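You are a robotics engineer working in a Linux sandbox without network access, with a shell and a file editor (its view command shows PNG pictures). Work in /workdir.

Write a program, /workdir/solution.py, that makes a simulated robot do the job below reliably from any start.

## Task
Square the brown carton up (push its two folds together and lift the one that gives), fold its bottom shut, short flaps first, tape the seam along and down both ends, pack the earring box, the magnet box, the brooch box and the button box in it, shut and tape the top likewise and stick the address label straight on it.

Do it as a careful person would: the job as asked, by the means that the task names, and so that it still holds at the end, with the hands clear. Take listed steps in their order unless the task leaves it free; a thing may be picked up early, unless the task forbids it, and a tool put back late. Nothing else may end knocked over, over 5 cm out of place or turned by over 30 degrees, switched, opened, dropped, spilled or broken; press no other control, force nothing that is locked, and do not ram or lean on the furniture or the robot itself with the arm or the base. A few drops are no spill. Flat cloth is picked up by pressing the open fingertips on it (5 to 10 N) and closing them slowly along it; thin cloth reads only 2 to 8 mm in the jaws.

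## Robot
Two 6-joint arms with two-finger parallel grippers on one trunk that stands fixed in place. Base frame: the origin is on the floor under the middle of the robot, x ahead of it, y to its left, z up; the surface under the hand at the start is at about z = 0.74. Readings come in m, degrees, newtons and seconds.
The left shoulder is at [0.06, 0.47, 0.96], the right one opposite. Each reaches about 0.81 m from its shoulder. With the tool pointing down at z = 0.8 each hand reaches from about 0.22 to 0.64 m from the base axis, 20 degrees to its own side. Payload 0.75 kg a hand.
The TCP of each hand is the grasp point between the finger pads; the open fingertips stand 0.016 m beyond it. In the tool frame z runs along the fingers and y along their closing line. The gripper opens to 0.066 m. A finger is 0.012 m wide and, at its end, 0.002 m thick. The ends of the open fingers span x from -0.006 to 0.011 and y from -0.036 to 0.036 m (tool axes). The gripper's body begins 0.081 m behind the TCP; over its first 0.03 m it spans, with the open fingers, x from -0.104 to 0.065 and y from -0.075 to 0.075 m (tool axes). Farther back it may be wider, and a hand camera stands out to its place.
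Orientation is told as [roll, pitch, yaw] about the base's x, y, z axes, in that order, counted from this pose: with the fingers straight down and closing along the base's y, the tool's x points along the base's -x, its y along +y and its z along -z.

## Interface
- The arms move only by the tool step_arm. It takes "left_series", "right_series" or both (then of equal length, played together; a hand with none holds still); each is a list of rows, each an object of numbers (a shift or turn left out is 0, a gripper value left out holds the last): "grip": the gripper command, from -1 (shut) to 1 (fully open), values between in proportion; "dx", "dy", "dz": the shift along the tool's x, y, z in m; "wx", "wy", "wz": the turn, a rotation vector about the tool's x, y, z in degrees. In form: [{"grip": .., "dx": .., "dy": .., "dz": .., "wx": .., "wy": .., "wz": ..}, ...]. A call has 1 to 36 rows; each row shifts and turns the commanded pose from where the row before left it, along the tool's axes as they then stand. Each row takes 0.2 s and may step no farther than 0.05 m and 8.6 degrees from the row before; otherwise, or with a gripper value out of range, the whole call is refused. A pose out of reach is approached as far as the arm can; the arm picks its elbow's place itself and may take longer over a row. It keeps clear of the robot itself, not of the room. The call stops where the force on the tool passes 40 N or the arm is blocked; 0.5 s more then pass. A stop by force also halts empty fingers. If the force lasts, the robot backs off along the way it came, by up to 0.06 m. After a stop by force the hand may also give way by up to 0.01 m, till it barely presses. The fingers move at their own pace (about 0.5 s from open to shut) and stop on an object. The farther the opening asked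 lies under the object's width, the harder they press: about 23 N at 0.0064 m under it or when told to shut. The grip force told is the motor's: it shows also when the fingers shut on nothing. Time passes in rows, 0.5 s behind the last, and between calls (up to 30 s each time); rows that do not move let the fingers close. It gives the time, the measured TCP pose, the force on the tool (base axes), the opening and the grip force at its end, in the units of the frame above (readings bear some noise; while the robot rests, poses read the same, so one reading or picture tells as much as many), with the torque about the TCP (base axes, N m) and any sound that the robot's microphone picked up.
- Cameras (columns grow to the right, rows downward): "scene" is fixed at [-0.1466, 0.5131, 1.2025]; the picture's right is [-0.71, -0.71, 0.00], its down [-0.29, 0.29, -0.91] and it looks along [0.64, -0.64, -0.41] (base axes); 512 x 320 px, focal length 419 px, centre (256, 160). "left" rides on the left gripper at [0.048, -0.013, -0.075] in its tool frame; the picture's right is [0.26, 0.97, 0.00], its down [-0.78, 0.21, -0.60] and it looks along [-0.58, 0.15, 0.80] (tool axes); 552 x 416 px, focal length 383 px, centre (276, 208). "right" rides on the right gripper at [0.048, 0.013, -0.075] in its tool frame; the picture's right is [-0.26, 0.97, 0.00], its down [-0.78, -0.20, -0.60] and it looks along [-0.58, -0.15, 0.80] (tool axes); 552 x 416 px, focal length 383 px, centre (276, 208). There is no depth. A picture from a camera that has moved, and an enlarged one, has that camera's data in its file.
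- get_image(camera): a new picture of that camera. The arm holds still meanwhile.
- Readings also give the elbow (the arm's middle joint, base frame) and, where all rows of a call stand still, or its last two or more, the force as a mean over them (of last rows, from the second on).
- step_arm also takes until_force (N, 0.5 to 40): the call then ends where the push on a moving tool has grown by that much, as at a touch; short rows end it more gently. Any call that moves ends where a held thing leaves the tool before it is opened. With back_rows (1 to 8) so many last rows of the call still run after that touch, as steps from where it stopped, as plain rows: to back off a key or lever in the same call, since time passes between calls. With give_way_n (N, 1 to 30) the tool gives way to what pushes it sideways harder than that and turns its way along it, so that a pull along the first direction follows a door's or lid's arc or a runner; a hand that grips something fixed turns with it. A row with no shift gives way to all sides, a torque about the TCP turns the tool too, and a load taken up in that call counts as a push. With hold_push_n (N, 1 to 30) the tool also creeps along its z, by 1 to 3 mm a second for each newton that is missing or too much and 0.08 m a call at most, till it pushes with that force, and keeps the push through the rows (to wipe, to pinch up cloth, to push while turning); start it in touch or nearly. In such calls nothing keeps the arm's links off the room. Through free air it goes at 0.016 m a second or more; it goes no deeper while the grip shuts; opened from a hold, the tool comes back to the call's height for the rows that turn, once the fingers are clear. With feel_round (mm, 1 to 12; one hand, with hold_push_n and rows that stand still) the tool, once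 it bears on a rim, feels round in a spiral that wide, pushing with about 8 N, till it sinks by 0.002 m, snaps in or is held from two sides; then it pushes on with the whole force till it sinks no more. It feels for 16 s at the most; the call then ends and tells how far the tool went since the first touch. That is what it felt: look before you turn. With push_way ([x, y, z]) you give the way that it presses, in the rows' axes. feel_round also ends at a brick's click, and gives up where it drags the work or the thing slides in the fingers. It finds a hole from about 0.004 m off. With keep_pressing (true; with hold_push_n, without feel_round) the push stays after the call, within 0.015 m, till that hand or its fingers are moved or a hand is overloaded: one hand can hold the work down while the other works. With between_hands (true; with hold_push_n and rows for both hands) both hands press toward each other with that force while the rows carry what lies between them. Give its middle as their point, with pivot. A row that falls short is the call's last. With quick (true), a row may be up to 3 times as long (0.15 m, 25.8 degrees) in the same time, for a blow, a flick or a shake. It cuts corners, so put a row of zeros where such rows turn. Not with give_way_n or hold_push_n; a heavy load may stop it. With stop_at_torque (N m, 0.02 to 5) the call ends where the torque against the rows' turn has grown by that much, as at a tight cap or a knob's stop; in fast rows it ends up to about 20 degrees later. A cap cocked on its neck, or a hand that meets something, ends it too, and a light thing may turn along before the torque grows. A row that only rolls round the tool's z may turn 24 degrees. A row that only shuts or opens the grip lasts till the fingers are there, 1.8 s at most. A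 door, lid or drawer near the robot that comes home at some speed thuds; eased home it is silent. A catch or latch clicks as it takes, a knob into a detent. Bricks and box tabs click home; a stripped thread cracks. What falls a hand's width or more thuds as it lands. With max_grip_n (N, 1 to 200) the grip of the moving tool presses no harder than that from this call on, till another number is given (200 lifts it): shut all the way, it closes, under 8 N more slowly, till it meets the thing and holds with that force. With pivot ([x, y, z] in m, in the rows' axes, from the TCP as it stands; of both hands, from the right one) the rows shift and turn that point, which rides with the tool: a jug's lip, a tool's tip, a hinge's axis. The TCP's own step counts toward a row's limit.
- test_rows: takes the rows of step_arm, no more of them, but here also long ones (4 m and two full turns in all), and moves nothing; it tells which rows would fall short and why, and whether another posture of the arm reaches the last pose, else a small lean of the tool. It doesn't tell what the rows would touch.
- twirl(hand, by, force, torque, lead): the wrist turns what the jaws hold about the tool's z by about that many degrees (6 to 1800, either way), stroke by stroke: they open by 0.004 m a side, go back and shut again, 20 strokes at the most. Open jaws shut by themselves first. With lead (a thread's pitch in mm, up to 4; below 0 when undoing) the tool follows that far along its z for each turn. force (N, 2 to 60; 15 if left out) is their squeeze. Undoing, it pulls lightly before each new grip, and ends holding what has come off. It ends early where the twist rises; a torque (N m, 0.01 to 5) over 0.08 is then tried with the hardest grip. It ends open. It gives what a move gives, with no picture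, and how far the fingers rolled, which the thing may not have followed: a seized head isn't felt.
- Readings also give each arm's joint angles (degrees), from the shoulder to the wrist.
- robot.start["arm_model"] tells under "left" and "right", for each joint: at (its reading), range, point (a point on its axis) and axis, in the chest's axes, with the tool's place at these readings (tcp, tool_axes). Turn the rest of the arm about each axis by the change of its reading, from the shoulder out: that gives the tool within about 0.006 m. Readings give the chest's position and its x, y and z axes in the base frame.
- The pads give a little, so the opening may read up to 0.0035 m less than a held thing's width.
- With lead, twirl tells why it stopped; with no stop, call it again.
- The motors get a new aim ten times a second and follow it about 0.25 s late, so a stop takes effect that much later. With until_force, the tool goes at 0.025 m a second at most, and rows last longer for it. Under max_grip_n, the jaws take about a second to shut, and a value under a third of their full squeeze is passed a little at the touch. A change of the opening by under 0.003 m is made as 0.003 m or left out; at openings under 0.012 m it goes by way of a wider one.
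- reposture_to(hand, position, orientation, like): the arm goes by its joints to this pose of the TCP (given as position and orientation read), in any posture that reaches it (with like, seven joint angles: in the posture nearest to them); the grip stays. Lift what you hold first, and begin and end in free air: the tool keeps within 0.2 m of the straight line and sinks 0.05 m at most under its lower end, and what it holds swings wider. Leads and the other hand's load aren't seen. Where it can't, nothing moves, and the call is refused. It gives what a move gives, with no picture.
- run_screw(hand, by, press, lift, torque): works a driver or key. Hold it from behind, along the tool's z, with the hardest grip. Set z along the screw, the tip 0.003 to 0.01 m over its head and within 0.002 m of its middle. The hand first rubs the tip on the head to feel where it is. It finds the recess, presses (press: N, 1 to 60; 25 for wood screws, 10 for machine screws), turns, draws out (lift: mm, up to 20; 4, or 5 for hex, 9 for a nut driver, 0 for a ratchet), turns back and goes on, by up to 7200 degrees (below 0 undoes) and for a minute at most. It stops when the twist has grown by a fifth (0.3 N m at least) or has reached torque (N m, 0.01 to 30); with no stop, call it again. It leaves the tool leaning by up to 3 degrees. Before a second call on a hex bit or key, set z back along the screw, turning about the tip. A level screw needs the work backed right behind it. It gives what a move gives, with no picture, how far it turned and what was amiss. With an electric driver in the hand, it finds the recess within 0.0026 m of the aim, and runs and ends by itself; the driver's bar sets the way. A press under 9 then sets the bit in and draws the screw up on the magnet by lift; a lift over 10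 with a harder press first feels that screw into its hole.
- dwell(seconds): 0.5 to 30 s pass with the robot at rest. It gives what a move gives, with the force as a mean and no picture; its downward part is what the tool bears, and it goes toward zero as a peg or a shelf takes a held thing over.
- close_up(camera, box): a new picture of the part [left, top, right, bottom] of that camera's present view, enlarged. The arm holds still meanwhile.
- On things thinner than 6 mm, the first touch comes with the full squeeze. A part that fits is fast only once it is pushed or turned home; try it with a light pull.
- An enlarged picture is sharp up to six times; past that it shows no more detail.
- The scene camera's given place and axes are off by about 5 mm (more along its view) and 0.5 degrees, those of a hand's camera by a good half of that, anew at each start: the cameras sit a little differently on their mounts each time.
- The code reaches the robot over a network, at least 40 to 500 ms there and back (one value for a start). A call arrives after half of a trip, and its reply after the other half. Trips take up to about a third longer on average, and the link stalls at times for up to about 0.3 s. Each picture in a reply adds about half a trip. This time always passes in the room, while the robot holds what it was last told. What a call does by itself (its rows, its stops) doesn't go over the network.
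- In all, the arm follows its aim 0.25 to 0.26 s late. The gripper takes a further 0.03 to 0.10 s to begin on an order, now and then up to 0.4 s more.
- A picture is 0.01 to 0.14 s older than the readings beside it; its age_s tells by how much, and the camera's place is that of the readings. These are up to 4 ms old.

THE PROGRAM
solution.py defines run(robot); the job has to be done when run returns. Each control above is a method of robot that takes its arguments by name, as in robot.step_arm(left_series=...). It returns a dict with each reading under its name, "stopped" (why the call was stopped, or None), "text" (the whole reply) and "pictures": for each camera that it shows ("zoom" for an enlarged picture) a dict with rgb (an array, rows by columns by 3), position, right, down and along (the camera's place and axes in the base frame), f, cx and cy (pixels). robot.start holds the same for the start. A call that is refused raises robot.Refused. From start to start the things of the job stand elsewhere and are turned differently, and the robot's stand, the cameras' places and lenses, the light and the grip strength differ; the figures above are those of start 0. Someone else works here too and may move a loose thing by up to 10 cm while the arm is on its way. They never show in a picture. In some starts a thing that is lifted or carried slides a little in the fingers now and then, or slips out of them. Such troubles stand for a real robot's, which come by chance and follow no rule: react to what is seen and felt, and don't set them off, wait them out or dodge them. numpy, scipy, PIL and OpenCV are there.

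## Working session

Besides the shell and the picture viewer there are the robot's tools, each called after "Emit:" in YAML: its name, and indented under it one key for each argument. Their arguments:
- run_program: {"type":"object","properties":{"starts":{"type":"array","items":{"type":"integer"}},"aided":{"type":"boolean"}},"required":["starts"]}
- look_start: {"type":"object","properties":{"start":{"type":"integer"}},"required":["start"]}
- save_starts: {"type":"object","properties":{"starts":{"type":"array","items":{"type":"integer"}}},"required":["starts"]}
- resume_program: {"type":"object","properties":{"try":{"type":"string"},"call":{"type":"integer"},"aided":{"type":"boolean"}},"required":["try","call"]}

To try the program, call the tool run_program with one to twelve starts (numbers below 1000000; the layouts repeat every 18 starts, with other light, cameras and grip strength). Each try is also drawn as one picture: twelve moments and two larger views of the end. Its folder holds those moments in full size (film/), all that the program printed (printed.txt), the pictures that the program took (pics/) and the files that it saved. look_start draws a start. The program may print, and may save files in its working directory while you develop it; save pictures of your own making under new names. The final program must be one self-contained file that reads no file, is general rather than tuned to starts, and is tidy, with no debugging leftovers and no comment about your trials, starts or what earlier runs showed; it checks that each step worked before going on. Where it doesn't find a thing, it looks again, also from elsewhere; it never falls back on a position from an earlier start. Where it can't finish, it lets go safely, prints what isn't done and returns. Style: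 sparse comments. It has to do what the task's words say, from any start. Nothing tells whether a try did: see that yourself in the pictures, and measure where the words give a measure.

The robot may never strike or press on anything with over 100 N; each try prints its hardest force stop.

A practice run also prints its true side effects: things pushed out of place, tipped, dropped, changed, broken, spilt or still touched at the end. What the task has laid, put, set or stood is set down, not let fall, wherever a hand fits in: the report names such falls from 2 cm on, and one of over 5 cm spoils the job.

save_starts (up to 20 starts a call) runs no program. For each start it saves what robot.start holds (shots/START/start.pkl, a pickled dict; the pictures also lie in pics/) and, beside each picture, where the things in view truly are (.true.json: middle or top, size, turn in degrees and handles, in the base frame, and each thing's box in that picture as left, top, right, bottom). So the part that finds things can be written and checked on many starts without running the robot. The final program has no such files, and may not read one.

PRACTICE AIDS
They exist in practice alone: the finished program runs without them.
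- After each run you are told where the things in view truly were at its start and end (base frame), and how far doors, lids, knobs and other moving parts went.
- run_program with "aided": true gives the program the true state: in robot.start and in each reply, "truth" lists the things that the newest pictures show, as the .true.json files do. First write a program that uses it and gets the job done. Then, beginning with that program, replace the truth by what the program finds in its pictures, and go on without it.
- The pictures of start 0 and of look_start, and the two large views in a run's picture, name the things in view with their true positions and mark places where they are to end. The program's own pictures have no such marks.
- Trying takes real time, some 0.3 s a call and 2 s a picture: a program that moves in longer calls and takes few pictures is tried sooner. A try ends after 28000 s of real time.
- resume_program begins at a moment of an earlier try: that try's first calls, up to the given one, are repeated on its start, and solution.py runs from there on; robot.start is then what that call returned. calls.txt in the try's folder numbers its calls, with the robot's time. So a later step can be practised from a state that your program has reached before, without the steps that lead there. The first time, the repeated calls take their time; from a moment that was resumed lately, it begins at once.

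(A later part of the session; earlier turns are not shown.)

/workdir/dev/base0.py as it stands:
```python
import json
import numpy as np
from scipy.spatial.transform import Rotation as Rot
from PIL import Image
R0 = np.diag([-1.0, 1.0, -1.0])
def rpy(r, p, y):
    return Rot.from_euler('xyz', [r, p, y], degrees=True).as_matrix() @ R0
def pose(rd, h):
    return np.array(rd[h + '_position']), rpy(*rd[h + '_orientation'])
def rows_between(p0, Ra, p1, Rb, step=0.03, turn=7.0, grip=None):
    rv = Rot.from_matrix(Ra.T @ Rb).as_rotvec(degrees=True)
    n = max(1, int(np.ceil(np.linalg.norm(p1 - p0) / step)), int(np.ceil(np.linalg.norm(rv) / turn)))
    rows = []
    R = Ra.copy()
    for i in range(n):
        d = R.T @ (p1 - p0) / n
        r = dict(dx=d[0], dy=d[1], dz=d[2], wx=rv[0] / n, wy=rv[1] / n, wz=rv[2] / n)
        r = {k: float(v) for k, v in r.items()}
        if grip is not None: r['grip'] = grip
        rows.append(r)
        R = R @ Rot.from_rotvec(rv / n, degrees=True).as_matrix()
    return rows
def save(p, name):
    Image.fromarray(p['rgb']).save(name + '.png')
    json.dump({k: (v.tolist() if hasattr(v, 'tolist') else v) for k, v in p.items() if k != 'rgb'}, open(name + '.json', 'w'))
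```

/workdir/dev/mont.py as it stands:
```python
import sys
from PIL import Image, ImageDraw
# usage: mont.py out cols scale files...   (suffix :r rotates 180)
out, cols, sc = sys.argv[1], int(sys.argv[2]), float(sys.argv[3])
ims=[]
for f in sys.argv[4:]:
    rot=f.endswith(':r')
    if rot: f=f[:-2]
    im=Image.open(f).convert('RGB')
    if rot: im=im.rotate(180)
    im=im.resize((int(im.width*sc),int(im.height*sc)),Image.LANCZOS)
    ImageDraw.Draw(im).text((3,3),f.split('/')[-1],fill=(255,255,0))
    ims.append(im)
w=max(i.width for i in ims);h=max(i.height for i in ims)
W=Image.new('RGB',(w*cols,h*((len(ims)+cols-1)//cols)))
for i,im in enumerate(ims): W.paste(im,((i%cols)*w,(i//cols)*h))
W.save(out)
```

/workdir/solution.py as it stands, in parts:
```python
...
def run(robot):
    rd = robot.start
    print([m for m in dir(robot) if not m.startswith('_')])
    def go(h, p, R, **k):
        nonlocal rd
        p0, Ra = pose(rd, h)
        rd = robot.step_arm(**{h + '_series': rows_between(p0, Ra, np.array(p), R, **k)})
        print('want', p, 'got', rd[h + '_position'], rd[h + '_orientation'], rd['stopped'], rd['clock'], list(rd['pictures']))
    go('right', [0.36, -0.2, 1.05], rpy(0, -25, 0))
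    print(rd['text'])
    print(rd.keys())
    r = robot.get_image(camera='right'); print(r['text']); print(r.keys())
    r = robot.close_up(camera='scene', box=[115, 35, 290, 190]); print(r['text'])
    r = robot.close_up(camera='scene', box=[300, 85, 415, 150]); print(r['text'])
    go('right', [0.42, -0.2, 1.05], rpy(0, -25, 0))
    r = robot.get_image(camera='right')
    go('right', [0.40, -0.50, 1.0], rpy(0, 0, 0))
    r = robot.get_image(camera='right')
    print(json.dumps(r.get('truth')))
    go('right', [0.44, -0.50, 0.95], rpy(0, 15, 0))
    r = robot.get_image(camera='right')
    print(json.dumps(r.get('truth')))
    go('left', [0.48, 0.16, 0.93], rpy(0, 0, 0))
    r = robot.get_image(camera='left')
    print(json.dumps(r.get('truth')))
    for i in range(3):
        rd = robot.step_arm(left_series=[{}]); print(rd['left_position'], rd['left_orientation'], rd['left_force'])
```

View /workdir/tmp/m.png

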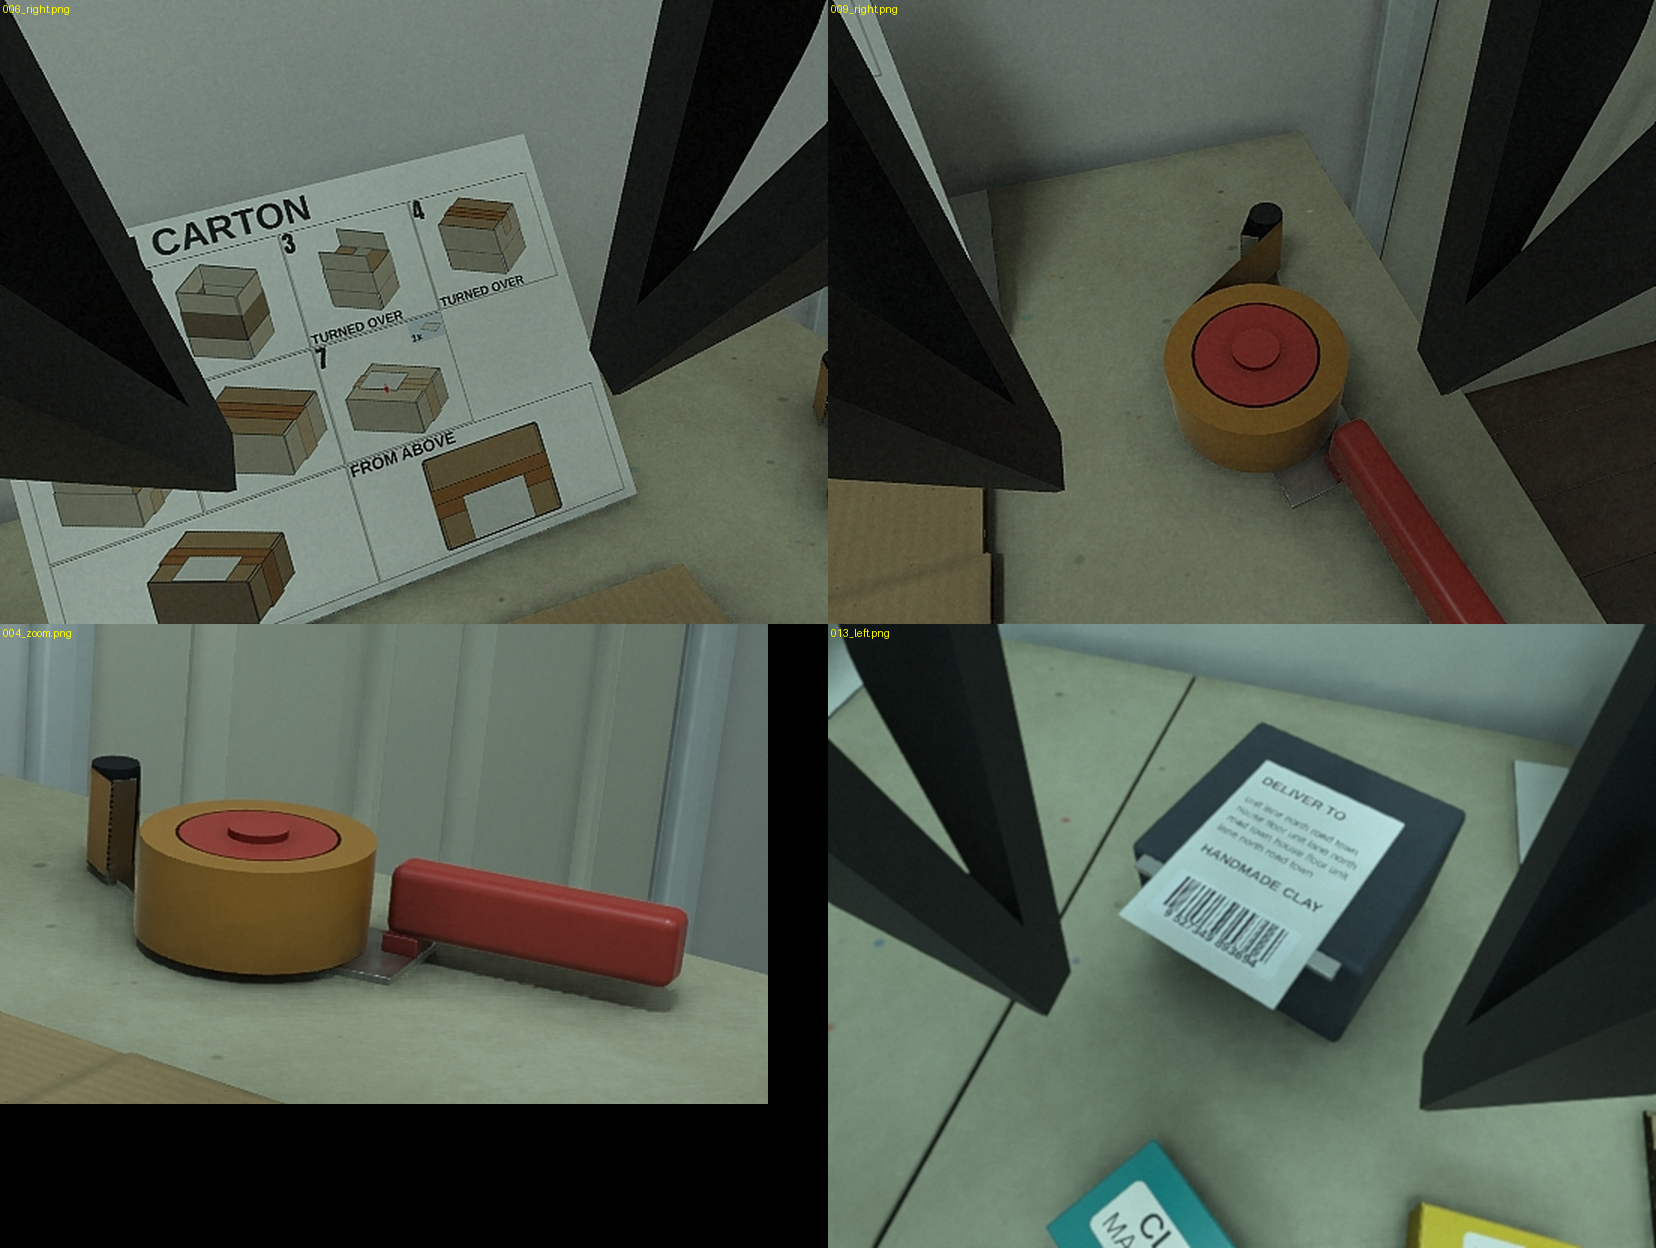

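```bash
cd /workdir; cat dev/base0.py > solution.py; cat >> solution.py <<'EOF'
def run(robot):
    rd = robot.start
    def go(h, p, R, **k):
        nonlocal rd
        p0, Ra = pose(rd, h)
        rd = robot.step_arm(**{h + '_series': rows_between(p0, Ra, np.array(p), R, **k)})
        print('want', p, 'got', rd[h + '_position'], rd[h + '_orientation'], rd['stopped'], rd['clock'], list(rd['pictures']))
    go('right', [0.3, -0.35, 1.1], rpy(0, 0, 0))
    r = robot.close_up(camera='scene', box=[345, 60, 430, 150])
    r = robot.close_up(camera='scene', box=[410, 80, 512, 180])
    r = robot.close_up(camera='scene', box=[330, 130, 480, 270])
    go('right', [0.42, -0.2, 1.05], rpy(0, -25, 0))
    go('right', [0.45, -0.53, 0.93], rpy(0, 0, 0))
    r = robot.get_image(camera='right')
    print(json.dumps([t for t in r.get('truth') if 'gun' in t['name']]))
    go('right', [0.60, -0.53, 0.90], rpy(0, 30, 0))
    r = robot.get_image(camera='right')
    go('right', [0.62, -0.56, 0.85], rpy(0, 30, 0))
    r = robot.get_image(camera='right')
    go('right', [0.60, -0.56, 0.90], rpy(0, 0, 0))
    go('right', [0.58, -0.60, 0.87], rpy(0, 0, 70))
    r = robot.get_image(camera='right')
    go('right', [0.58, -0.60, 0.92], rpy(0, 0, 0))
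    go('right', [0.56, -0.50, 0.87], rpy(0, 0, -60))
    r = robot.get_image(camera='right')
EOF
```

```text
(no output)
```

Emit:
run_program:
  starts: [2]
  aided: true

```text
start 2: the program ran to its end; ended at 20 s after 17 calls; force stops 2, the hardest at 40 N; side effects: none; picture: runs/004_start2/film.png
truly, at the start (base frame, m): brown carton middle [0.43, -0.161, 0.742], turned -90.0 degrees; earring box middle [0.305, 0.08, 0.753], turned -69.0 degrees; brown carton inside top [0.388, -0.161, 0.818], turned -90.0 degrees; magnet box middle [0.344, 0.245, 0.755], turned -152.0 degrees; brooch box middle [0.425, 0.039, 0.752], turned -92.0 degrees; button box middle [0.462, 0.209, 0.754], turned 41.0 degrees; address label middle [0.57, 0.094, 0.815], turned -90.0 degrees; brown carton left bottom flap middle [0.348, -0.131, 0.748], turned to 0.0 degrees (shut 90.0, open 0.0); brown carton front bottom flap middle [0.344, -0.161, 0.742], turned to 0.0 degrees (shut 90.0, open 0.0); brown carton left wall middle [0.43, -0.131, 0.748], turned to 2.0 degrees (shut 90.0, open 0.0); brown carton back bottom flap middle [0.344, -0.311, 0.751], turned to 0.0 degrees (shut 90.0, open 0.0); brown carton back wall middle [0.43, -0.311, 0.751], turned to 178.0 degrees (shut 90.0, open 0.0); brown carton right bottom flap middle [0.348, -0.341, 0.744], turned to -0.0 degrees (shut 90.0, open 0.0); brown carton left top flap middle [0.512, -0.131, 0.748], turned to 0.0 degrees (shut 90.0, open 0.0); brown carton right wall middle [0.43, -0.341, 0.744], turned to 2.0 degrees (shut 90.0, open 0.0); brown carton front top flap middle [0.516, -0.161, 0.742], turned to 0.0 degrees (shut 90.0, open 0.0)
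truly, at the end (base frame, m): brown carton middle [0.43, -0.161, 0.742], turned -90.0 degrees; earring box middle [0.305, 0.08, 0.753], turned -69.0 degrees; brown carton inside top [0.388, -0.161, 0.818], turned -90.0 degrees; magnet box middle [0.344, 0.245, 0.755], turned -152.0 degrees; brooch box middle [0.425, 0.039, 0.752], turned -92.0 degrees; button box middle [0.462, 0.209, 0.754], turned 41.0 degrees; address label middle [0.57, 0.094, 0.815], turned -90.0 degrees; red tape gun middle [0.464, -0.592, 0.769], turned 10.0 degrees; brown carton right top flap middle [0.512, -0.341, 0.744], turned to -0.0 degrees (shut 90.0, open 0.0); brown carton back top flap middle [0.516, -0.311, 0.751], turned to 0.0 degrees (shut 90.0, open 0.0); brown carton right wall middle [0.43, -0.341, 0.744], turned to 2.0 degrees (shut 90.0, open 0.0); brown carton back wall middle [0.43, -0.311, 0.751], turned to 178.0 degrees (shut 90.0, open 0.0); carton leaflet middle [0.724, -0.256, 0.873], turned -90.0 degrees; brown carton right bottom flap middle [0.348, -0.341, 0.744], turned to -0.0 degrees (shut 90.0, open 0.0); brown carton back bottom flap middle [0.344, -0.311, 0.751], turned to 0.0 degrees (shut 90.0, open 0.0); brown carton front top flap middle [0.516, -0.161, 0.742], turned to 0.0 degrees (shut 90.0, open 0.0)
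truly, parts that move: brown carton left bottom flap turns from 90 (shut) to 0 (open) degrees: 0 at the start, 0 to 0 on the way, 0 at the end; brown carton front bottom flap turns from 90 (shut) to 0 (open) degrees: 0 at the start, 0 to 0 on the way, 0 at the end; brown carton left wall turns from 90 (shut) to 0 (open) degrees: 2 at the start, 2 to 2 on the way, 2 at the end; brown carton back bottom flap turns from 90 (shut) to 0 (open) degrees: 0 at the start, 0 to 0 on the way, 0 at the end; brown carton back wall turns from 90 (shut) to 0 (open) degrees: 178 at the start, 178 to 178 on the way, 178 at the end; brown carton right bottom flap turns from 90 (shut) to 0 (open) degrees: -0 at the start, -0 to -0 on the way, -0 at the end; brown carton left top flap turns from 90 (shut) to 0 (open) degrees: 0 at the start, 0 to 0 on the way, 0 at the end; brown carton right wall turns from 90 (shut) to 0 (open) degrees: 2 at the start, 2 to 2 on the way, 2 at the end
want [0.3, -0.35, 1.1] got [0.3043, -0.348, 1.0977] [0.0, 0.4, -0.1] None 2.0 []
want [0.42, -0.2, 1.05] got [0.4116, -0.2066, 1.0529] [0.4, -25.1, -0.2] None 5.2 []
want [0.45, -0.53, 0.93] got [0.4535, -0.5218, 0.9302] [0.6, -0.4, -0.1] None 8.4 []
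[{"name": "red tape gun", "centre": [0.464, -0.592, 0.769], "size": [0.307, 0.125, 0.058], "yaw": 10.0, "tilt": 0, "foot_top_z": [0.74, 0.798], "handles": [[0.375, -0.625, 0.769]]}]
want [0.6, -0.53, 0.9] got [0.5883, -0.5323, 0.9013] [-0.7, 17.2, 0.0] None 10.6 []
want [0.62, -0.56, 0.85] got [0.5979, -0.5336, 0.9049] [-1.1, 13.8, -0.1] None 12.4 []
want [0.6, -0.56, 0.9] got [0.5998, -0.5353, 0.9085] [-1.1, 12.3, 0.0] stopped in row 1 (right hand): the force on the tool passed its limit at 40 N (the readings are from after the stop); the commanded pose is now the measured one 13.6 []
want [0.58, -0.6, 0.87] got [0.5991, -0.5347, 0.9034] [-1.2, 13.0, 0.1] stopped in row 1 (right hand): the force on the tool passed its limit at 40 N (the readings are from after the stop); the commanded pose is now the measured one 14.4 []
want [0.58, -0.6, 0.92] got [0.5764, -0.5994, 0.9047] [0.6, 2.7, -0.2] None 16.6 []
want [0.56, -0.5, 0.87] got [0.5606, -0.5015, 0.8739] [0.5, -0.7, -59.5] None 19.1 []
```

```bash
cd /workdir; P=runs/004_start2/pics; ls $P | grep png; python3 dev/mont.py tmp/m.png 3 1.0 $P/*zoom.png $(ls $P/0*_right.png | tail -5 | sed 's/$/:r/') runs/004_start2/film/07*
```

```text
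000_left.png
000_right.png
000_scene.png
002_zoom.png
003_zoom.png
004_zoom.png
008_right.png
011_right.png
013_right.png
016_right.png
020_right.png
```

View /workdir/tmp/m.png

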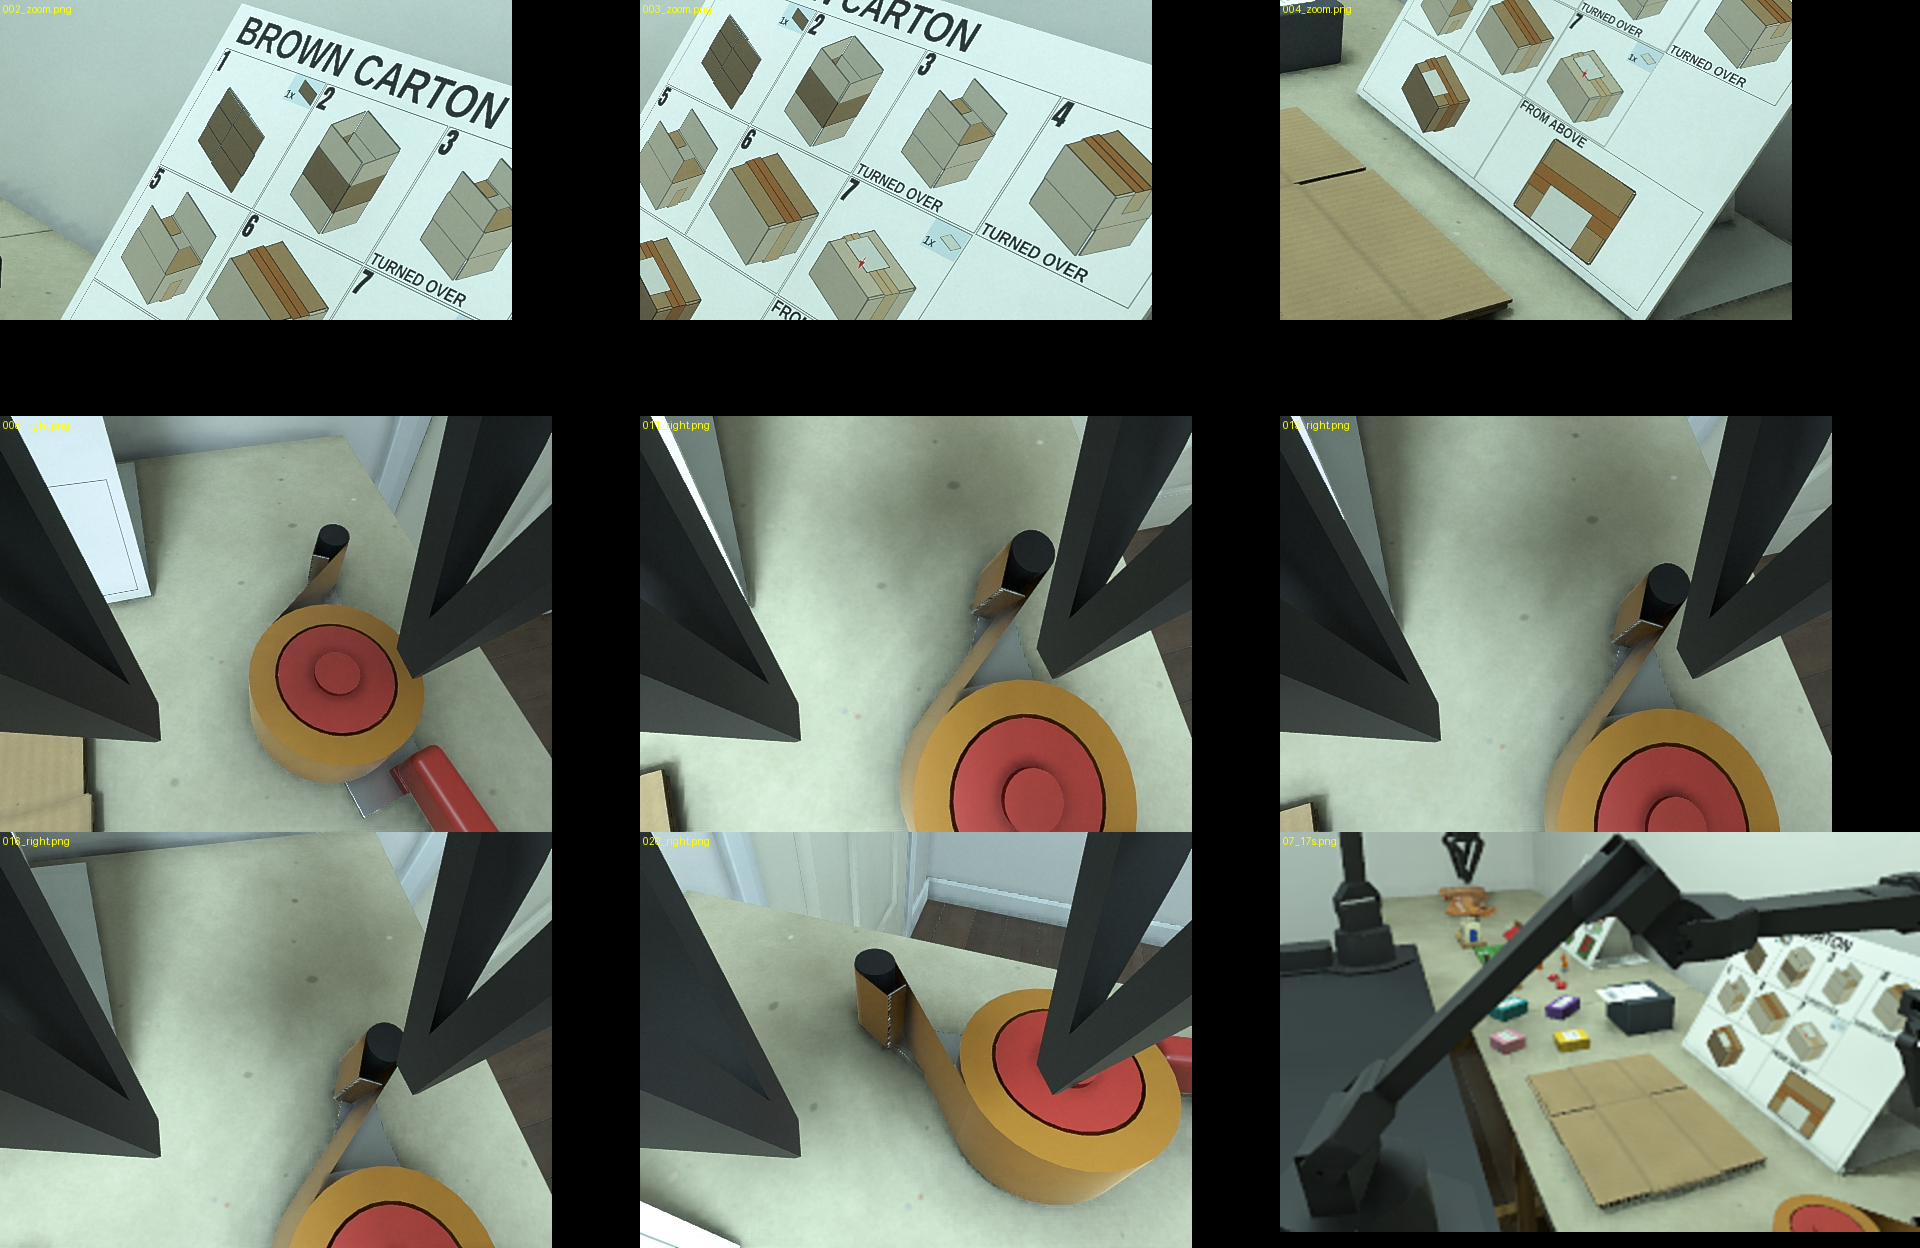

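```bash
cd /workdir; cat > dev/ov.py <<'EOF'
import json, numpy as np, cv2
from PIL import Image
def loadcam(path):
    c=json.load(open(path[:-4]+'.json'))
    c={k:(np.array(v) if isinstance(v,list) else v) for k,v in c.items()}
    c['rgb']=np.array(Image.open(path).convert('RGB'))
    return c
def proj(c,P):
    d=np.atleast_2d(P)-c['position']
    z=d@c['along']
    return np.stack([c['cx']+c['f']*(d@c['right'])/z,c['cy']+c['f']*(d@c['down'])/z],1)
def ray(c,u,v):
    return c['along']+c['right']*(u-c['cx'])/c['f']+c['down']*(v-c['cy'])/c['f']
def hit(c,u,v,z):
    r=ray(c,u,v); return c['position']+r*(z-c['position'][2])/r[2]
def boxpts(t):
    a=np.radians(t['yaw']);R=np.array([[np.cos(a),-np.sin(a),0],[np.sin(a),np.cos(a),0],[0,0,1]])
    s=np.array(t['size'])/2
    return np.array([[i,j,k] for i in(-1,1) for j in(-1,1) for k in(-1,1)])*s@R.T+t['centre']
EOF
python3 - <<'EOF'
import sys; sys.path.insert(0,'dev')
from ov import *
for s in range(18):
  for cam in ['scene','left']:
    c=loadcam(f'shots/{s}/pics/000_{cam}.png')
    T=json.load(open(f'shots/{s}/pics/000_{cam}.true.json'))['things']
    out=[]
    for t in T:
        if 'box' in t and t['name'].endswith('box'):
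            uv=proj(c,boxpts(t)); b=np.r_[uv.min(0),uv.max(0)]
            if min(t['box'])>0: out.append(np.round((np.array(t['box'])-b).reshape(2,2).mean(0),0).tolist())
    print(s,cam,out)
EOF
```

```text
0 scene [[1.0, -2.0], [2.0, -2.0], [1.0, -2.0], [2.0, -2.0]]
0 left [[-6.0, 19.0], [9.0, 21.0], [-6.0, 25.0]]
1 scene [[-0.0, -4.0], [-0.0, -2.0], [0.0, -2.0], [1.0, -3.0]]
1 left [[7.0, -21.0], [9.0, -26.0]]
2 scene [[1.0, -3.0], [1.0, -3.0], [1.0, -3.0], [1.0, -3.0]]
2 left [[4.0, 7.0], [5.0, 1.0], [2.0, 4.0]]
3 scene [[-0.0, 1.0], [-0.0, 2.0], [-0.0, 2.0], [-1.0, 2.0]]
3 left [[28.0, 19.0], [22.0, 21.0], [29.0, 27.0], [22.0, 19.0]]
4 scene [[5.0, -1.0], [5.0, -1.0], [5.0, -1.0], [5.0, -1.0]]
4 left [[-4.0, -17.0], [6.0, 2.0], [-2.0, -25.0]]
5 scene [[-1.0, -2.0], [-1.0, -1.0], [-1.0, -2.0], [-1.0, -2.0]]
5 left [[5.0, 15.0], [13.0, 15.0], [10.0, 19.0], [5.0, 14.0]]
6 scene [[1.0, 3.0], [1.0, 3.0], [1.0, 3.0], [2.0, 2.0]]
6 left [[-2.0, 10.0], [7.0, 6.0], [-0.0, 4.0]]
7 scene [[-0.0, -0.0], [-1.0, 1.0], [-2.0, 0.0], [-2.0, 1.0]]
7 left [[4.0, 20.0], [1.0, 14.0]]
8 scene [[-0.0, -1.0], [-0.0, -1.0], [0.0, -1.0], [1.0, -1.0]]
8 left [[14.0, -20.0], [19.0, -33.0], [19.0, -26.0]]
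9 scene [[-3.0, -1.0], [-2.0, -1.0], [-2.0, -0.0], [-2.0, -1.0]]
9 left [[24.0, 11.0], [16.0, 12.0], [17.0, 17.0]]
10 scene [[-1.0, 1.0], [-1.0, 3.0], [0.0, 3.0], [-1.0, 3.0]]
10 left []
11 scene [[3.0, 2.0], [3.0, 2.0], [3.0, 3.0], [2.0, 4.0]]
11 left [[-22.0, -14.0]]
12 scene [[5.0, 2.0], [5.0, 2.0], [5.0, 2.0], [6.0, 2.0]]
12 left [[-1.0, 4.0], [-1.0, 3.0], [-2.0, 8.0]]
13 scene [[-2.0, 2.0], [-2.0, 2.0], [-2.0, 1.0], [-2.0, -0.0]]
13 left [[27.0, -11.0], [24.0, -5.0]]
14 scene [[2.0, -2.0], [3.0, -3.0], [2.0, -2.0], [3.0, -3.0]]
14 left [[2.0, 4.0], [-3.0, -1.0]]
15 scene [[0.0, 1.0], [0.0, 1.0], [1.0, 1.0], [0.0, 0.0]]
15 left [[-3.0, 11.0], [-0.0, 11.0], [-3.0, 6.0]]
16 scene [[1.0, 3.0], [1.0, 3.0], [2.0, 2.0], [2.0, 1.0]]
16 left [[12.0, -12.0], [13.0, -11.0]]
17 scene [[3.0, 5.0], [3.0, 5.0], [3.0, 4.0], [3.0, 4.0]]
17 left [[-18.0, 12.0], [-17.0, 8.0]]
```

```bash
cd /workdir
cat > dev/lib.py <<'EOF'
import json, pickle, os, time
import numpy as np
from scipy.spatial.transform import Rotation as Rot
from PIL import Image
np.set_printoptions(precision=4, suppress=True, linewidth=200)
R0 = np.diag([-1.0, 1.0, -1.0])
X, Y, Z = np.eye(3)
TABLE = 0.74
def A(*v): return np.array(v, float)
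def unit(v): return np.asarray(v, float) / np.linalg.norm(v)
def rpy(r, p, y): return Rot.from_euler('xyz', [r, p, y], degrees=True).as_matrix() @ R0
def rot(axis, deg): return Rot.from_rotvec(unit(axis) * deg, degrees=True).as_matrix()
def rotvec(R): return Rot.from_matrix(R).as_rotvec(degrees=True)
def frame(z, y):
    z = unit(z); y = unit(np.asarray(y, float) - z * np.dot(y, z))
    return np.stack([np.cross(y, z), y, z], 1)
SH = {'left': A(0.06, 0.47, 0.96), 'right': A(0.06, -0.47, 0.96)}
L1, L2, L3, A0 = 0.3059, 0.3, 0.2, 11.31
def ik(h, p, R, flip=False):
    """joint angles in degrees (6) or None"""
    w = p - L3 * R[:, 2] - SH[h]
    az = np.arctan2(w[1], w[0]); r = np.hypot(w[0], w[1]); d = np.linalg.norm(w)
    if d > L1 + L2 - 1e-4: return None
    el = np.arctan2(w[2], r)
    a = np.arccos((L1 * L1 + d * d - L2 * L2) / (2 * L1 * d)); b = np.arccos((L1 * L1 + L2 * L2 - d * d) / (2 * L1 * L2))
    up = el + a; fo = up - (np.pi - b)
    q2 = 90 - np.degrees(up) - A0; q4 = -np.degrees(fo) + 90 - q2
    F = rot(Z, np.degrees(az)) @ rot(Y, -np.degrees(fo))
    M = F.T @ R @ rot(Y, -90) 
    e = Rot.from_matrix(M).as_euler('XYX', degrees=True)
    q5, q6, q7 = e
    if flip: q5, q6, q7 = q5 - 180 * np.sign(q5), -q6, q7 - 180 * np.sign(q7)
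    return A(np.degrees(az), q2, q4, q5, q6, q7)

class Rig:
    def __init__(s, robot):
        s.robot = robot; s.rd = robot.start; s.n = 0; s.truth = {}
        s.cmd = {h: s.pose(h) for h in ('left', 'right')}
        s.note(robot.start)
    def note(s, r):
        for t in r.get('truth') or []: s.truth[t['name'].replace('brown carton ', '')] = dict(t, n=s.n)
    def pose(s, h): return A(*s.rd[h + '_position']), rpy(*s.rd[h + '_orientation'])
    def call(s, name, **k):
        r = getattr(s.robot, name)(**k); s.n += 1; s.note(r)
        if 'left_position' in r: s.rd = r
        return r
    def pic(s, cam):
        return s.call('get_image', camera=cam)['pictures'][cam]
    def zoom(s, cam, box):
        return s.call('close_up', camera=cam, box=[int(b) for b in box])['pictures']['zoom']
    def zoom_at(s, p, half):
        c = s.scene; d = p - c['position']; z = d @ c['along']
        u = c['cx'] + c['f'] * (d @ c['right']) / z; v = c['cy'] + c['f'] * (d @ c['down']) / z; r = c['f'] * half / z
        return s.zoom('scene', [max(0, u - 1.6 * r), max(0, v - r), min(512, u + 1.6 * r), min(320, v + r)])
    def move(s, left=None, right=None, step=0.03, turn=7.0, grip=None, rest=0, say=True, **opt):
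        ways = {h: (w if isinstance(w, list) else [w]) for h, w in (('left', left), ('right', right)) if w is not None}
        cur = {h: s.cmd[h] for h in ways}; track = {h: [cur[h]] for h in ways}
        for i in range(len(next(iter(ways.values())))):
            n = 1
            for h in ways:
                (p0, Ra), (p1, Rb) = cur[h], ways[h][i]
                n = max(n, int(np.ceil(np.linalg.norm(p1 - p0) / step - 1e-6)), int(np.ceil(np.linalg.norm(rotvec(Ra.T @ Rb)) / turn - 1e-6)))
            for h in ways:
                (p0, Ra), (p1, Rb) = cur[h], ways[h][i]; rv = rotvec(Ra.T @ Rb)
                for k in range(1, n + 1):
                    track[h].append((p0 + (p1 - p0) * k / n, Ra @ Rot.from_rotvec(rv * k / n, degrees=True).as_matrix()))
                cur[h] = track[h][-1]
        for h in ways: track[h] += [track[h][-1]] * rest
        N = len(next(iter(track.values()))) - 1
        for a in range(0, N, 36):
            b = min(N, a + 36); args = {}
            for h in ways:
                rows = []
                for (p0, Ra), (p1, Rb) in zip(track[h][a:b], track[h][a + 1:b + 1]):
                    rows.append(dict(zip(('dx', 'dy', 'dz', 'wx', 'wy', 'wz'), map(float, np.r_[Ra.T @ (p1 - p0), rotvec(Ra.T @ Rb)]))))
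                g = grip.get(h) if isinstance(grip, dict) else grip
                if g is not None: rows[0]['grip'] = float(g)
                args[h + '_series'] = rows
            r = s.call('step_arm', **args, **opt)
            for h in ways: s.cmd[h] = track[h][b]
            if r['stopped']:
                for h in ways: s.cmd[h] = s.pose(h)
                break
        if say: s.show(*ways)
        return r
    def grip(s, h, g, **opt):
        return s.move(**{h: s.cmd[h]}, grip=g, rest=2, **opt)
    def settle(s, n=2, **goal):
        for i in range(n):
            w = {}
            for h, (p, R) in goal.items():
                pm, Rm = s.pose(h); pc, Rc = s.cmd[h]
                w[h] = (pc + (p - pm), R @ Rm.T @ Rc)
            s.move(**w, say=False)
        s.show(*goal)
    def show(s, *hs):
        r = s.rd
        for h in hs:
            p, R = s.pose(h); pc, Rc = s.cmd[h]
            print(f"#{s.n} t{r['clock']} {h[0]} {p} lag {np.round((p - pc) * 1000, 1)} {np.round(rotvec(R @ Rc.T), 1)} F {r[h + '_force']} gap {r[h + '_finger_gap']} q {[round(q) for q in r[h + '_joint angles']]}", r['stopped'] or '', r.get('sound', ''))
        extra = [l for l in r['text'].split('\n') if not l.startswith(('clock', 'left', 'right', 'chest'))]
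        if extra and not r['stopped']: print('   TEXT', extra)
    def state(s):
        T = s.truth; c = T.get('brown carton')
        out = f"   carton {c['centre']} yaw {c['yaw']} tilt {c['tilt']}{'' if c['n'] == s.n else ' OLD'} " if c else '   '
        for n, t in T.items():
            if 'now' in t and t['n'] == s.n: out += ''.join(w[0] for w in n.split()[:2]) + f"={t['now']:.0f} "
        print(out)
    def mark(s, name):
        pickle.dump({k: v for k, v in s.__dict__.items() if k != 'robot'}, open(f'/workdir/ck/{name}.pkl', 'wb'))
        print('MARK', name, 'call', s.n)
def begin(robot, name=None):
    g = Rig(robot)
    if name:
        rd = g.rd; g.__dict__.update(pickle.load(open(f'/workdir/ck/{name}.pkl', 'rb')))
        if 'left_position' in rd: g.rd = rd
    else:
        g.scene = robot.start['pictures']['scene']
    return g
EOF
mkdir -p ck; python3 - <<'EOF'
import sys; sys.path.insert(0,'dev')
from lib import *
d=pickle.load(open('shots/0/start.pkl','rb'))
for h in ('left','right'):
    print(ik(h,A(*d[h+'_position']),rpy(*d[h+'_orientation'])),d[h+'_joint angles'])
print(ik('right',A(0.361, -0.1987, 1.0462),rpy(-0.6, -24.3, 0.2)),[51.3, -1.5, 0.0, 97.9, -20.3, 69.5, 55.9])
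EOF
```

```text
[-50.9498  11.5612  77.8593   0.0686  91.2973 -50.8466] [50.9, 11.7, 0.0, 77.7, 0.0, 91.4, 50.8]
[41.9913 12.7273 79.9451 -0.0384 88.0336 41.8906] [42.0, 12.8, 0.0, 79.9, 0.0, 88.1, 41.8]
[ 51.3134  -1.5794  97.9002 -20.4143  69.5745  56.0484] [51.3, -1.5, 0.0, 97.9, -20.3, 69.5, 55.9]
```

```bash
cd /workdir; cat > solution.py <<'EOF'
import sys; sys.path.insert(0, '/workdir/dev')
from lib import *
def run(robot):
    t0=time.time()
    g = begin(robot)
    c = g.truth['brown carton']; C = A(*c['centre']); C[2] = TABLE
    u = rot(Z, c['yaw']) @ X; v = np.cross(Z, u)
    t = np.radians(20)
    RL = frame(-Z * np.cos(t) + u * np.sin(t), v); RR = frame(-Z * np.cos(t) - u * np.sin(t), -v)
    tipL = lambda p: (p - RL @ A(-0.006, 0, 0.016), RL)
    tipR = lambda p, R=RR: (p - R @ A(-0.006, 0, 0.016), R)
    pl = C - 0.105 * u; pr = C + 0.255 * u
    g.move(left=tipL(pl - 0.02 * u + 0.08 * Z), right=tipR(pr + 0.02 * u + 0.08 * Z), grip=0.6)
    g.move(left=tipL(pl - 0.02 * u + 0.02 * Z), right=tipR(pr + 0.02 * u + 0.02 * Z), step=0.015)
    g.settle(left=tipL(pl - 0.02 * u + 0.02 * Z), right=tipR(pr + 0.02 * u + 0.02 * Z))
    for i in range(10):
        g.move(**{h: (g.cmd[h][0] - 0.004 * Z, g.cmd[h][1]) for h in SH})
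    print('tip', [g.pose(h)[0] + g.pose(h)[1] @ A(-0.006, 0, 0.016) for h in SH])
    g.move(**{h: (g.cmd[h][0] + 0.014 * Z, g.cmd[h][1]) for h in SH})
    g.pic('left'); g.pic('right'); g.zoom_at(C + 0.07 * u, 0.15); g.state()
    g.mark('a')
    for i in range(10):
        g.move(left=(g.cmd['left'][0] + 0.004 * u, RL), right=(g.cmd['right'][0] - 0.004 * u, RR)); g.state()
    g.pic('left'); g.pic('right'); g.zoom_at(C + 0.07 * u, 0.15); g.state()
    print(time.time()-t0, os.getcwd())
EOF
```

```text
(no output)
```

Emit:
run_program:
  starts: [1]
  aided: true

```text
start 1: the program ran to its end; ended at 32 s after 31 calls; force stops 1, the hardest at 40 N; side effects: order right is still touched; order back is still touched; order left is still touched; picture: runs/005_start1/film.png
truly, at the start (base frame, m): brown carton middle [0.426, -0.021, 0.742], turned -97.0 degrees; earring box middle [0.309, 0.33, 0.753], turned -161.0 degrees; brown carton inside top [0.384, -0.016, 0.818], turned -97.0 degrees; magnet box middle [0.36, 0.175, 0.755], turned -72.0 degrees; brooch box middle [0.467, 0.209, 0.752], turned 169.0 degrees; button box middle [0.445, 0.319, 0.754], turned 4.0 degrees; address label middle [0.567, 0.21, 0.815], turned -76.0 degrees; brown carton front bottom flap middle [0.34, -0.011, 0.742], turned to 0.0 degrees (shut 90.0, open 0.0); brown carton left bottom flap middle [0.348, 0.018, 0.748], turned to 0.0 degrees (shut 90.0, open 0.0); brown carton back bottom flap middle [0.323, -0.16, 0.751], turned to 0.0 degrees (shut 90.0, open 0.0); brown carton left wall middle [0.43, 0.009, 0.748], turned to 2.0 degrees (shut 90.0, open 0.0); brown carton back wall middle [0.409, -0.17, 0.751], turned to 178.0 degrees (shut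 90.0, open 0.0); brown carton left top flap middle [0.511, -0.001, 0.748], turned to 0.0 degrees (shut 90.0, open 0.0); brown carton front top flap middle [0.512, -0.031, 0.742], turned to 0.0 degrees (shut 90.0, open 0.0); brown carton back top flap middle [0.495, -0.18, 0.751], turned to 0.0 degrees (shut 90.0, open 0.0); carton leaflet middle [0.684, -0.096, 0.873], turned -101.0 degrees
truly, at the end (base frame, m): brown carton middle [0.427, -0.006, 0.742], turned -93.0 degrees; earring box middle [0.309, 0.33, 0.753], turned -161.0 degrees; magnet box middle [0.36, 0.175, 0.755], turned -72.0 degrees; brooch box middle [0.467, 0.209, 0.752], turned 169.0 degrees; button box middle [0.445, 0.319, 0.754], turned 4.0 degrees; address label middle [0.567, 0.21, 0.815], turned -76.0 degrees; brown carton left wall middle [0.428, 0.024, 0.748], turned to 2.0 degrees (shut 90.0, open 0.0); brown carton right wall middle [0.418, -0.186, 0.744], turned to 2.0 degrees (shut 90.0, open 0.0); brown carton left top flap middle [0.51, 0.02, 0.748], turned to 0.0 degrees (shut 90.0, open 0.0); brown carton right bottom flap middle [0.335, -0.182, 0.744], turned to -0.0 degrees (shut 90.0, open 0.0); brown carton left bottom flap middle [0.346, 0.028, 0.748], turned to 0.0 degrees (shut 90.0, open 0.0); brown carton front top flap middle [0.513, -0.011, 0.742], turned to 0.0 degrees (shut 90.0, open 0.0); brown carton back wall middle [0.419, -0.156, 0.751], turned to 178.0 degrees (shut 90.0, open 0.0); brown carton front bottom flap middle [0.34, -0.002, 0.742], turned to 0.0 degrees (shut 90.0, open 0.0); brown carton back bottom flap middle [0.333, -0.152, 0.751], turned to 0.0 degrees (shut 90.0, open 0.0); brown carton right top flap middle [0.5, -0.19, 0.744], turned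 to -0.0 degrees (shut 90.0, open 0.0)
truly, parts that move: brown carton front bottom flap turns from 90 (shut) to 0 (open) degrees: 0 at the start, 0 to 0 on the way, 0 at the end; brown carton left bottom flap turns from 90 (shut) to 0 (open) degrees: 0 at the start, 0 to 0 on the way, 0 at the end; brown carton back bottom flap turns from 90 (shut) to 0 (open) degrees: 0 at the start, 0 to 0 on the way, 0 at the end; brown carton left wall turns from 90 (shut) to 0 (open) degrees: 2 at the start, 2 to 2 on the way, 2 at the end; brown carton back wall turns from 90 (shut) to 0 (open) degrees: 178 at the start, 178 to 178 on the way, 178 at the end; brown carton left top flap turns from 90 (shut) to 0 (open) degrees: 0 at the start, 0 to 0 on the way, 0 at the end; brown carton front top flap turns from 90 (shut) to 0 (open) degrees: 0 at the start, 0 to 0 on the way, 0 at the end; brown carton back top flap turns from 90 (shut) to 0 (open) degrees: 0 at the start, 0 to 0 on the way, 0 at the end
 0.4 -2.2  2.6] [ 0.3 -0.3 -0.1] F [-7.3, -3.2, 4.2] gap 0.0562 q [19, 25, 0, 122, 40, 29, -98]  
   TEXT ['stops so far: 1, the hardest at 40 N']
   carton [0.426, -0.021, 0.742] yaw -97.0 tilt 0 fb=0 lb=0 bb=0 lw=2 bw=178 lt=0 ft=0 bt=0 rw=2 
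#24 t26.5 l [0.441  0.0923 0.7693] lag [2.6 0.7 4.5] [-0.4 -0.9  0.3] F [-10.7, 9.3, 3.4] gap 0.053 q [39, 44, 0, 82, 24, 45, -74]  
#24 t26.5 r [ 0.3936 -0.2842  0.766 ] lag [ 0.8 -2.   3.2] [ 0.3 -0.4 -0.2] F [-6.7, -3.0, 4.5] gap 0.0562 q [20, 25, 0, 122, 40, 29, -97]  
   TEXT ['stops so far: 1, the hardest at 40 N']
   carton [0.425, -0.018, 0.742] yaw -96.0 tilt 0 fb=0 lb=0 bb=0 lw=2 bw=178 lt=0 ft=0 bt=0 rw=2 
#25 t27.5 l [0.4415 0.0902 0.7694] lag [3.6 2.6 4.6] [-0.3 -1.   0.3] F [-11.5, 11.4, 4.0] gap 0.053 q [39, 44, 0, 81, 24, 45, -74]  
#25 t27.5 r [ 0.3944 -0.2818  0.7658] lag [ 1.1 -3.6  3. ] [ 0.1 -0.3 -0.6] F [-7.9, -7.2, 5.5] gap 0.0562 q [20, 26, 0, 122, 39, 29, -96]  
   TEXT ['stops so far: 1, the hardest at 40 N']
   carton [0.425, -0.016, 0.742] yaw -95.0 tilt 0 fb=0 lb=0 bb=0 lw=2 bw=178 lt=0 ft=0 bt=0 rw=2 
#26 t28.5 l [0.4418 0.0901 0.7693] lag [4.4 6.5 4.5] [-0.  -0.9  0.1] F [-13.1, 14.6, 6.6] gap 0.0534 q [39, 45, 0, 81, 23, 45, -73]  
#26 t28.5 r [ 0.3951 -0.2812  0.7658] lag [ 1.3 -7.   3. ] [-0.  -0.2 -1.1] F [-7.1, -10.7, 6.3] gap 0.0562 q [20, 26, 0, 121, 39, 29, -95]  
   TEXT ['stops so far: 1, the hardest at 40 N']
   carton [0.426, -0.016, 0.742] yaw -95.0 tilt 0 fb=0 lb=0 bb=0 lw=2 bw=178 lt=0 ft=0 bt=0 rw=2 
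#27 t29.6 l [0.4434 0.0863 0.771 ] lag [6.5 6.6 6.2] [-0.1 -1.1  0.3] F [-10.4, 12.6, 6.2] gap 0.053 q [39, 45, 0, 80, 23, 46, -73]  
#27 t29.6 r [ 0.3969 -0.279   0.7658] lag [ 2.6 -8.7  3. ] [-0.  -0.2 -1.6] F [-6.7, -10.5, 5.5] gap 0.0562 q [21, 26, 0, 121, 38, 28, -94]  
   TEXT ['stops so far: 1, the hardest at 40 N']
   carton [0.426, -0.014, 0.742] yaw -95.0 tilt 0 fb=0 lb=0 bb=0 lw=2 bw=178 lt=0 ft=0 bt=0 rw=2 
#28 t30.6 l [0.4417 0.0794 0.7716] lag [5.3 3.7 6.8] [-0.3 -1.2  0.3] F [-10.0, 12.1, 6.3] gap 0.053 q [40, 45, 0, 79, 23, 46, -72]  
#28 t30.6 r [ 0.3961 -0.2735  0.7656] lag [ 1.3 -7.2  2.8] [-0.  -0.3 -1.1] F [-8.2, -8.6, 4.8] gap 0.0562 q [22, 26, 0, 121, 38, 28, -94]  
   TEXT ['stops so far: 1, the hardest at 40 N']
   carton [0.426, -0.008, 0.742] yaw -93.0 tilt 0 fb=0 lb=0 bb=0 lw=2 bw=178 lt=0 ft=0 bt=0 rw=2 
   carton [0.427, -0.007, 0.742] yaw -93.0 tilt 0 fb=0 lb=0 bb=0 lw=2 bw=178 lt=0 ft=0 rw=2 rb=-0 
28.673969507217407 /workdir/runs/005_start1
```

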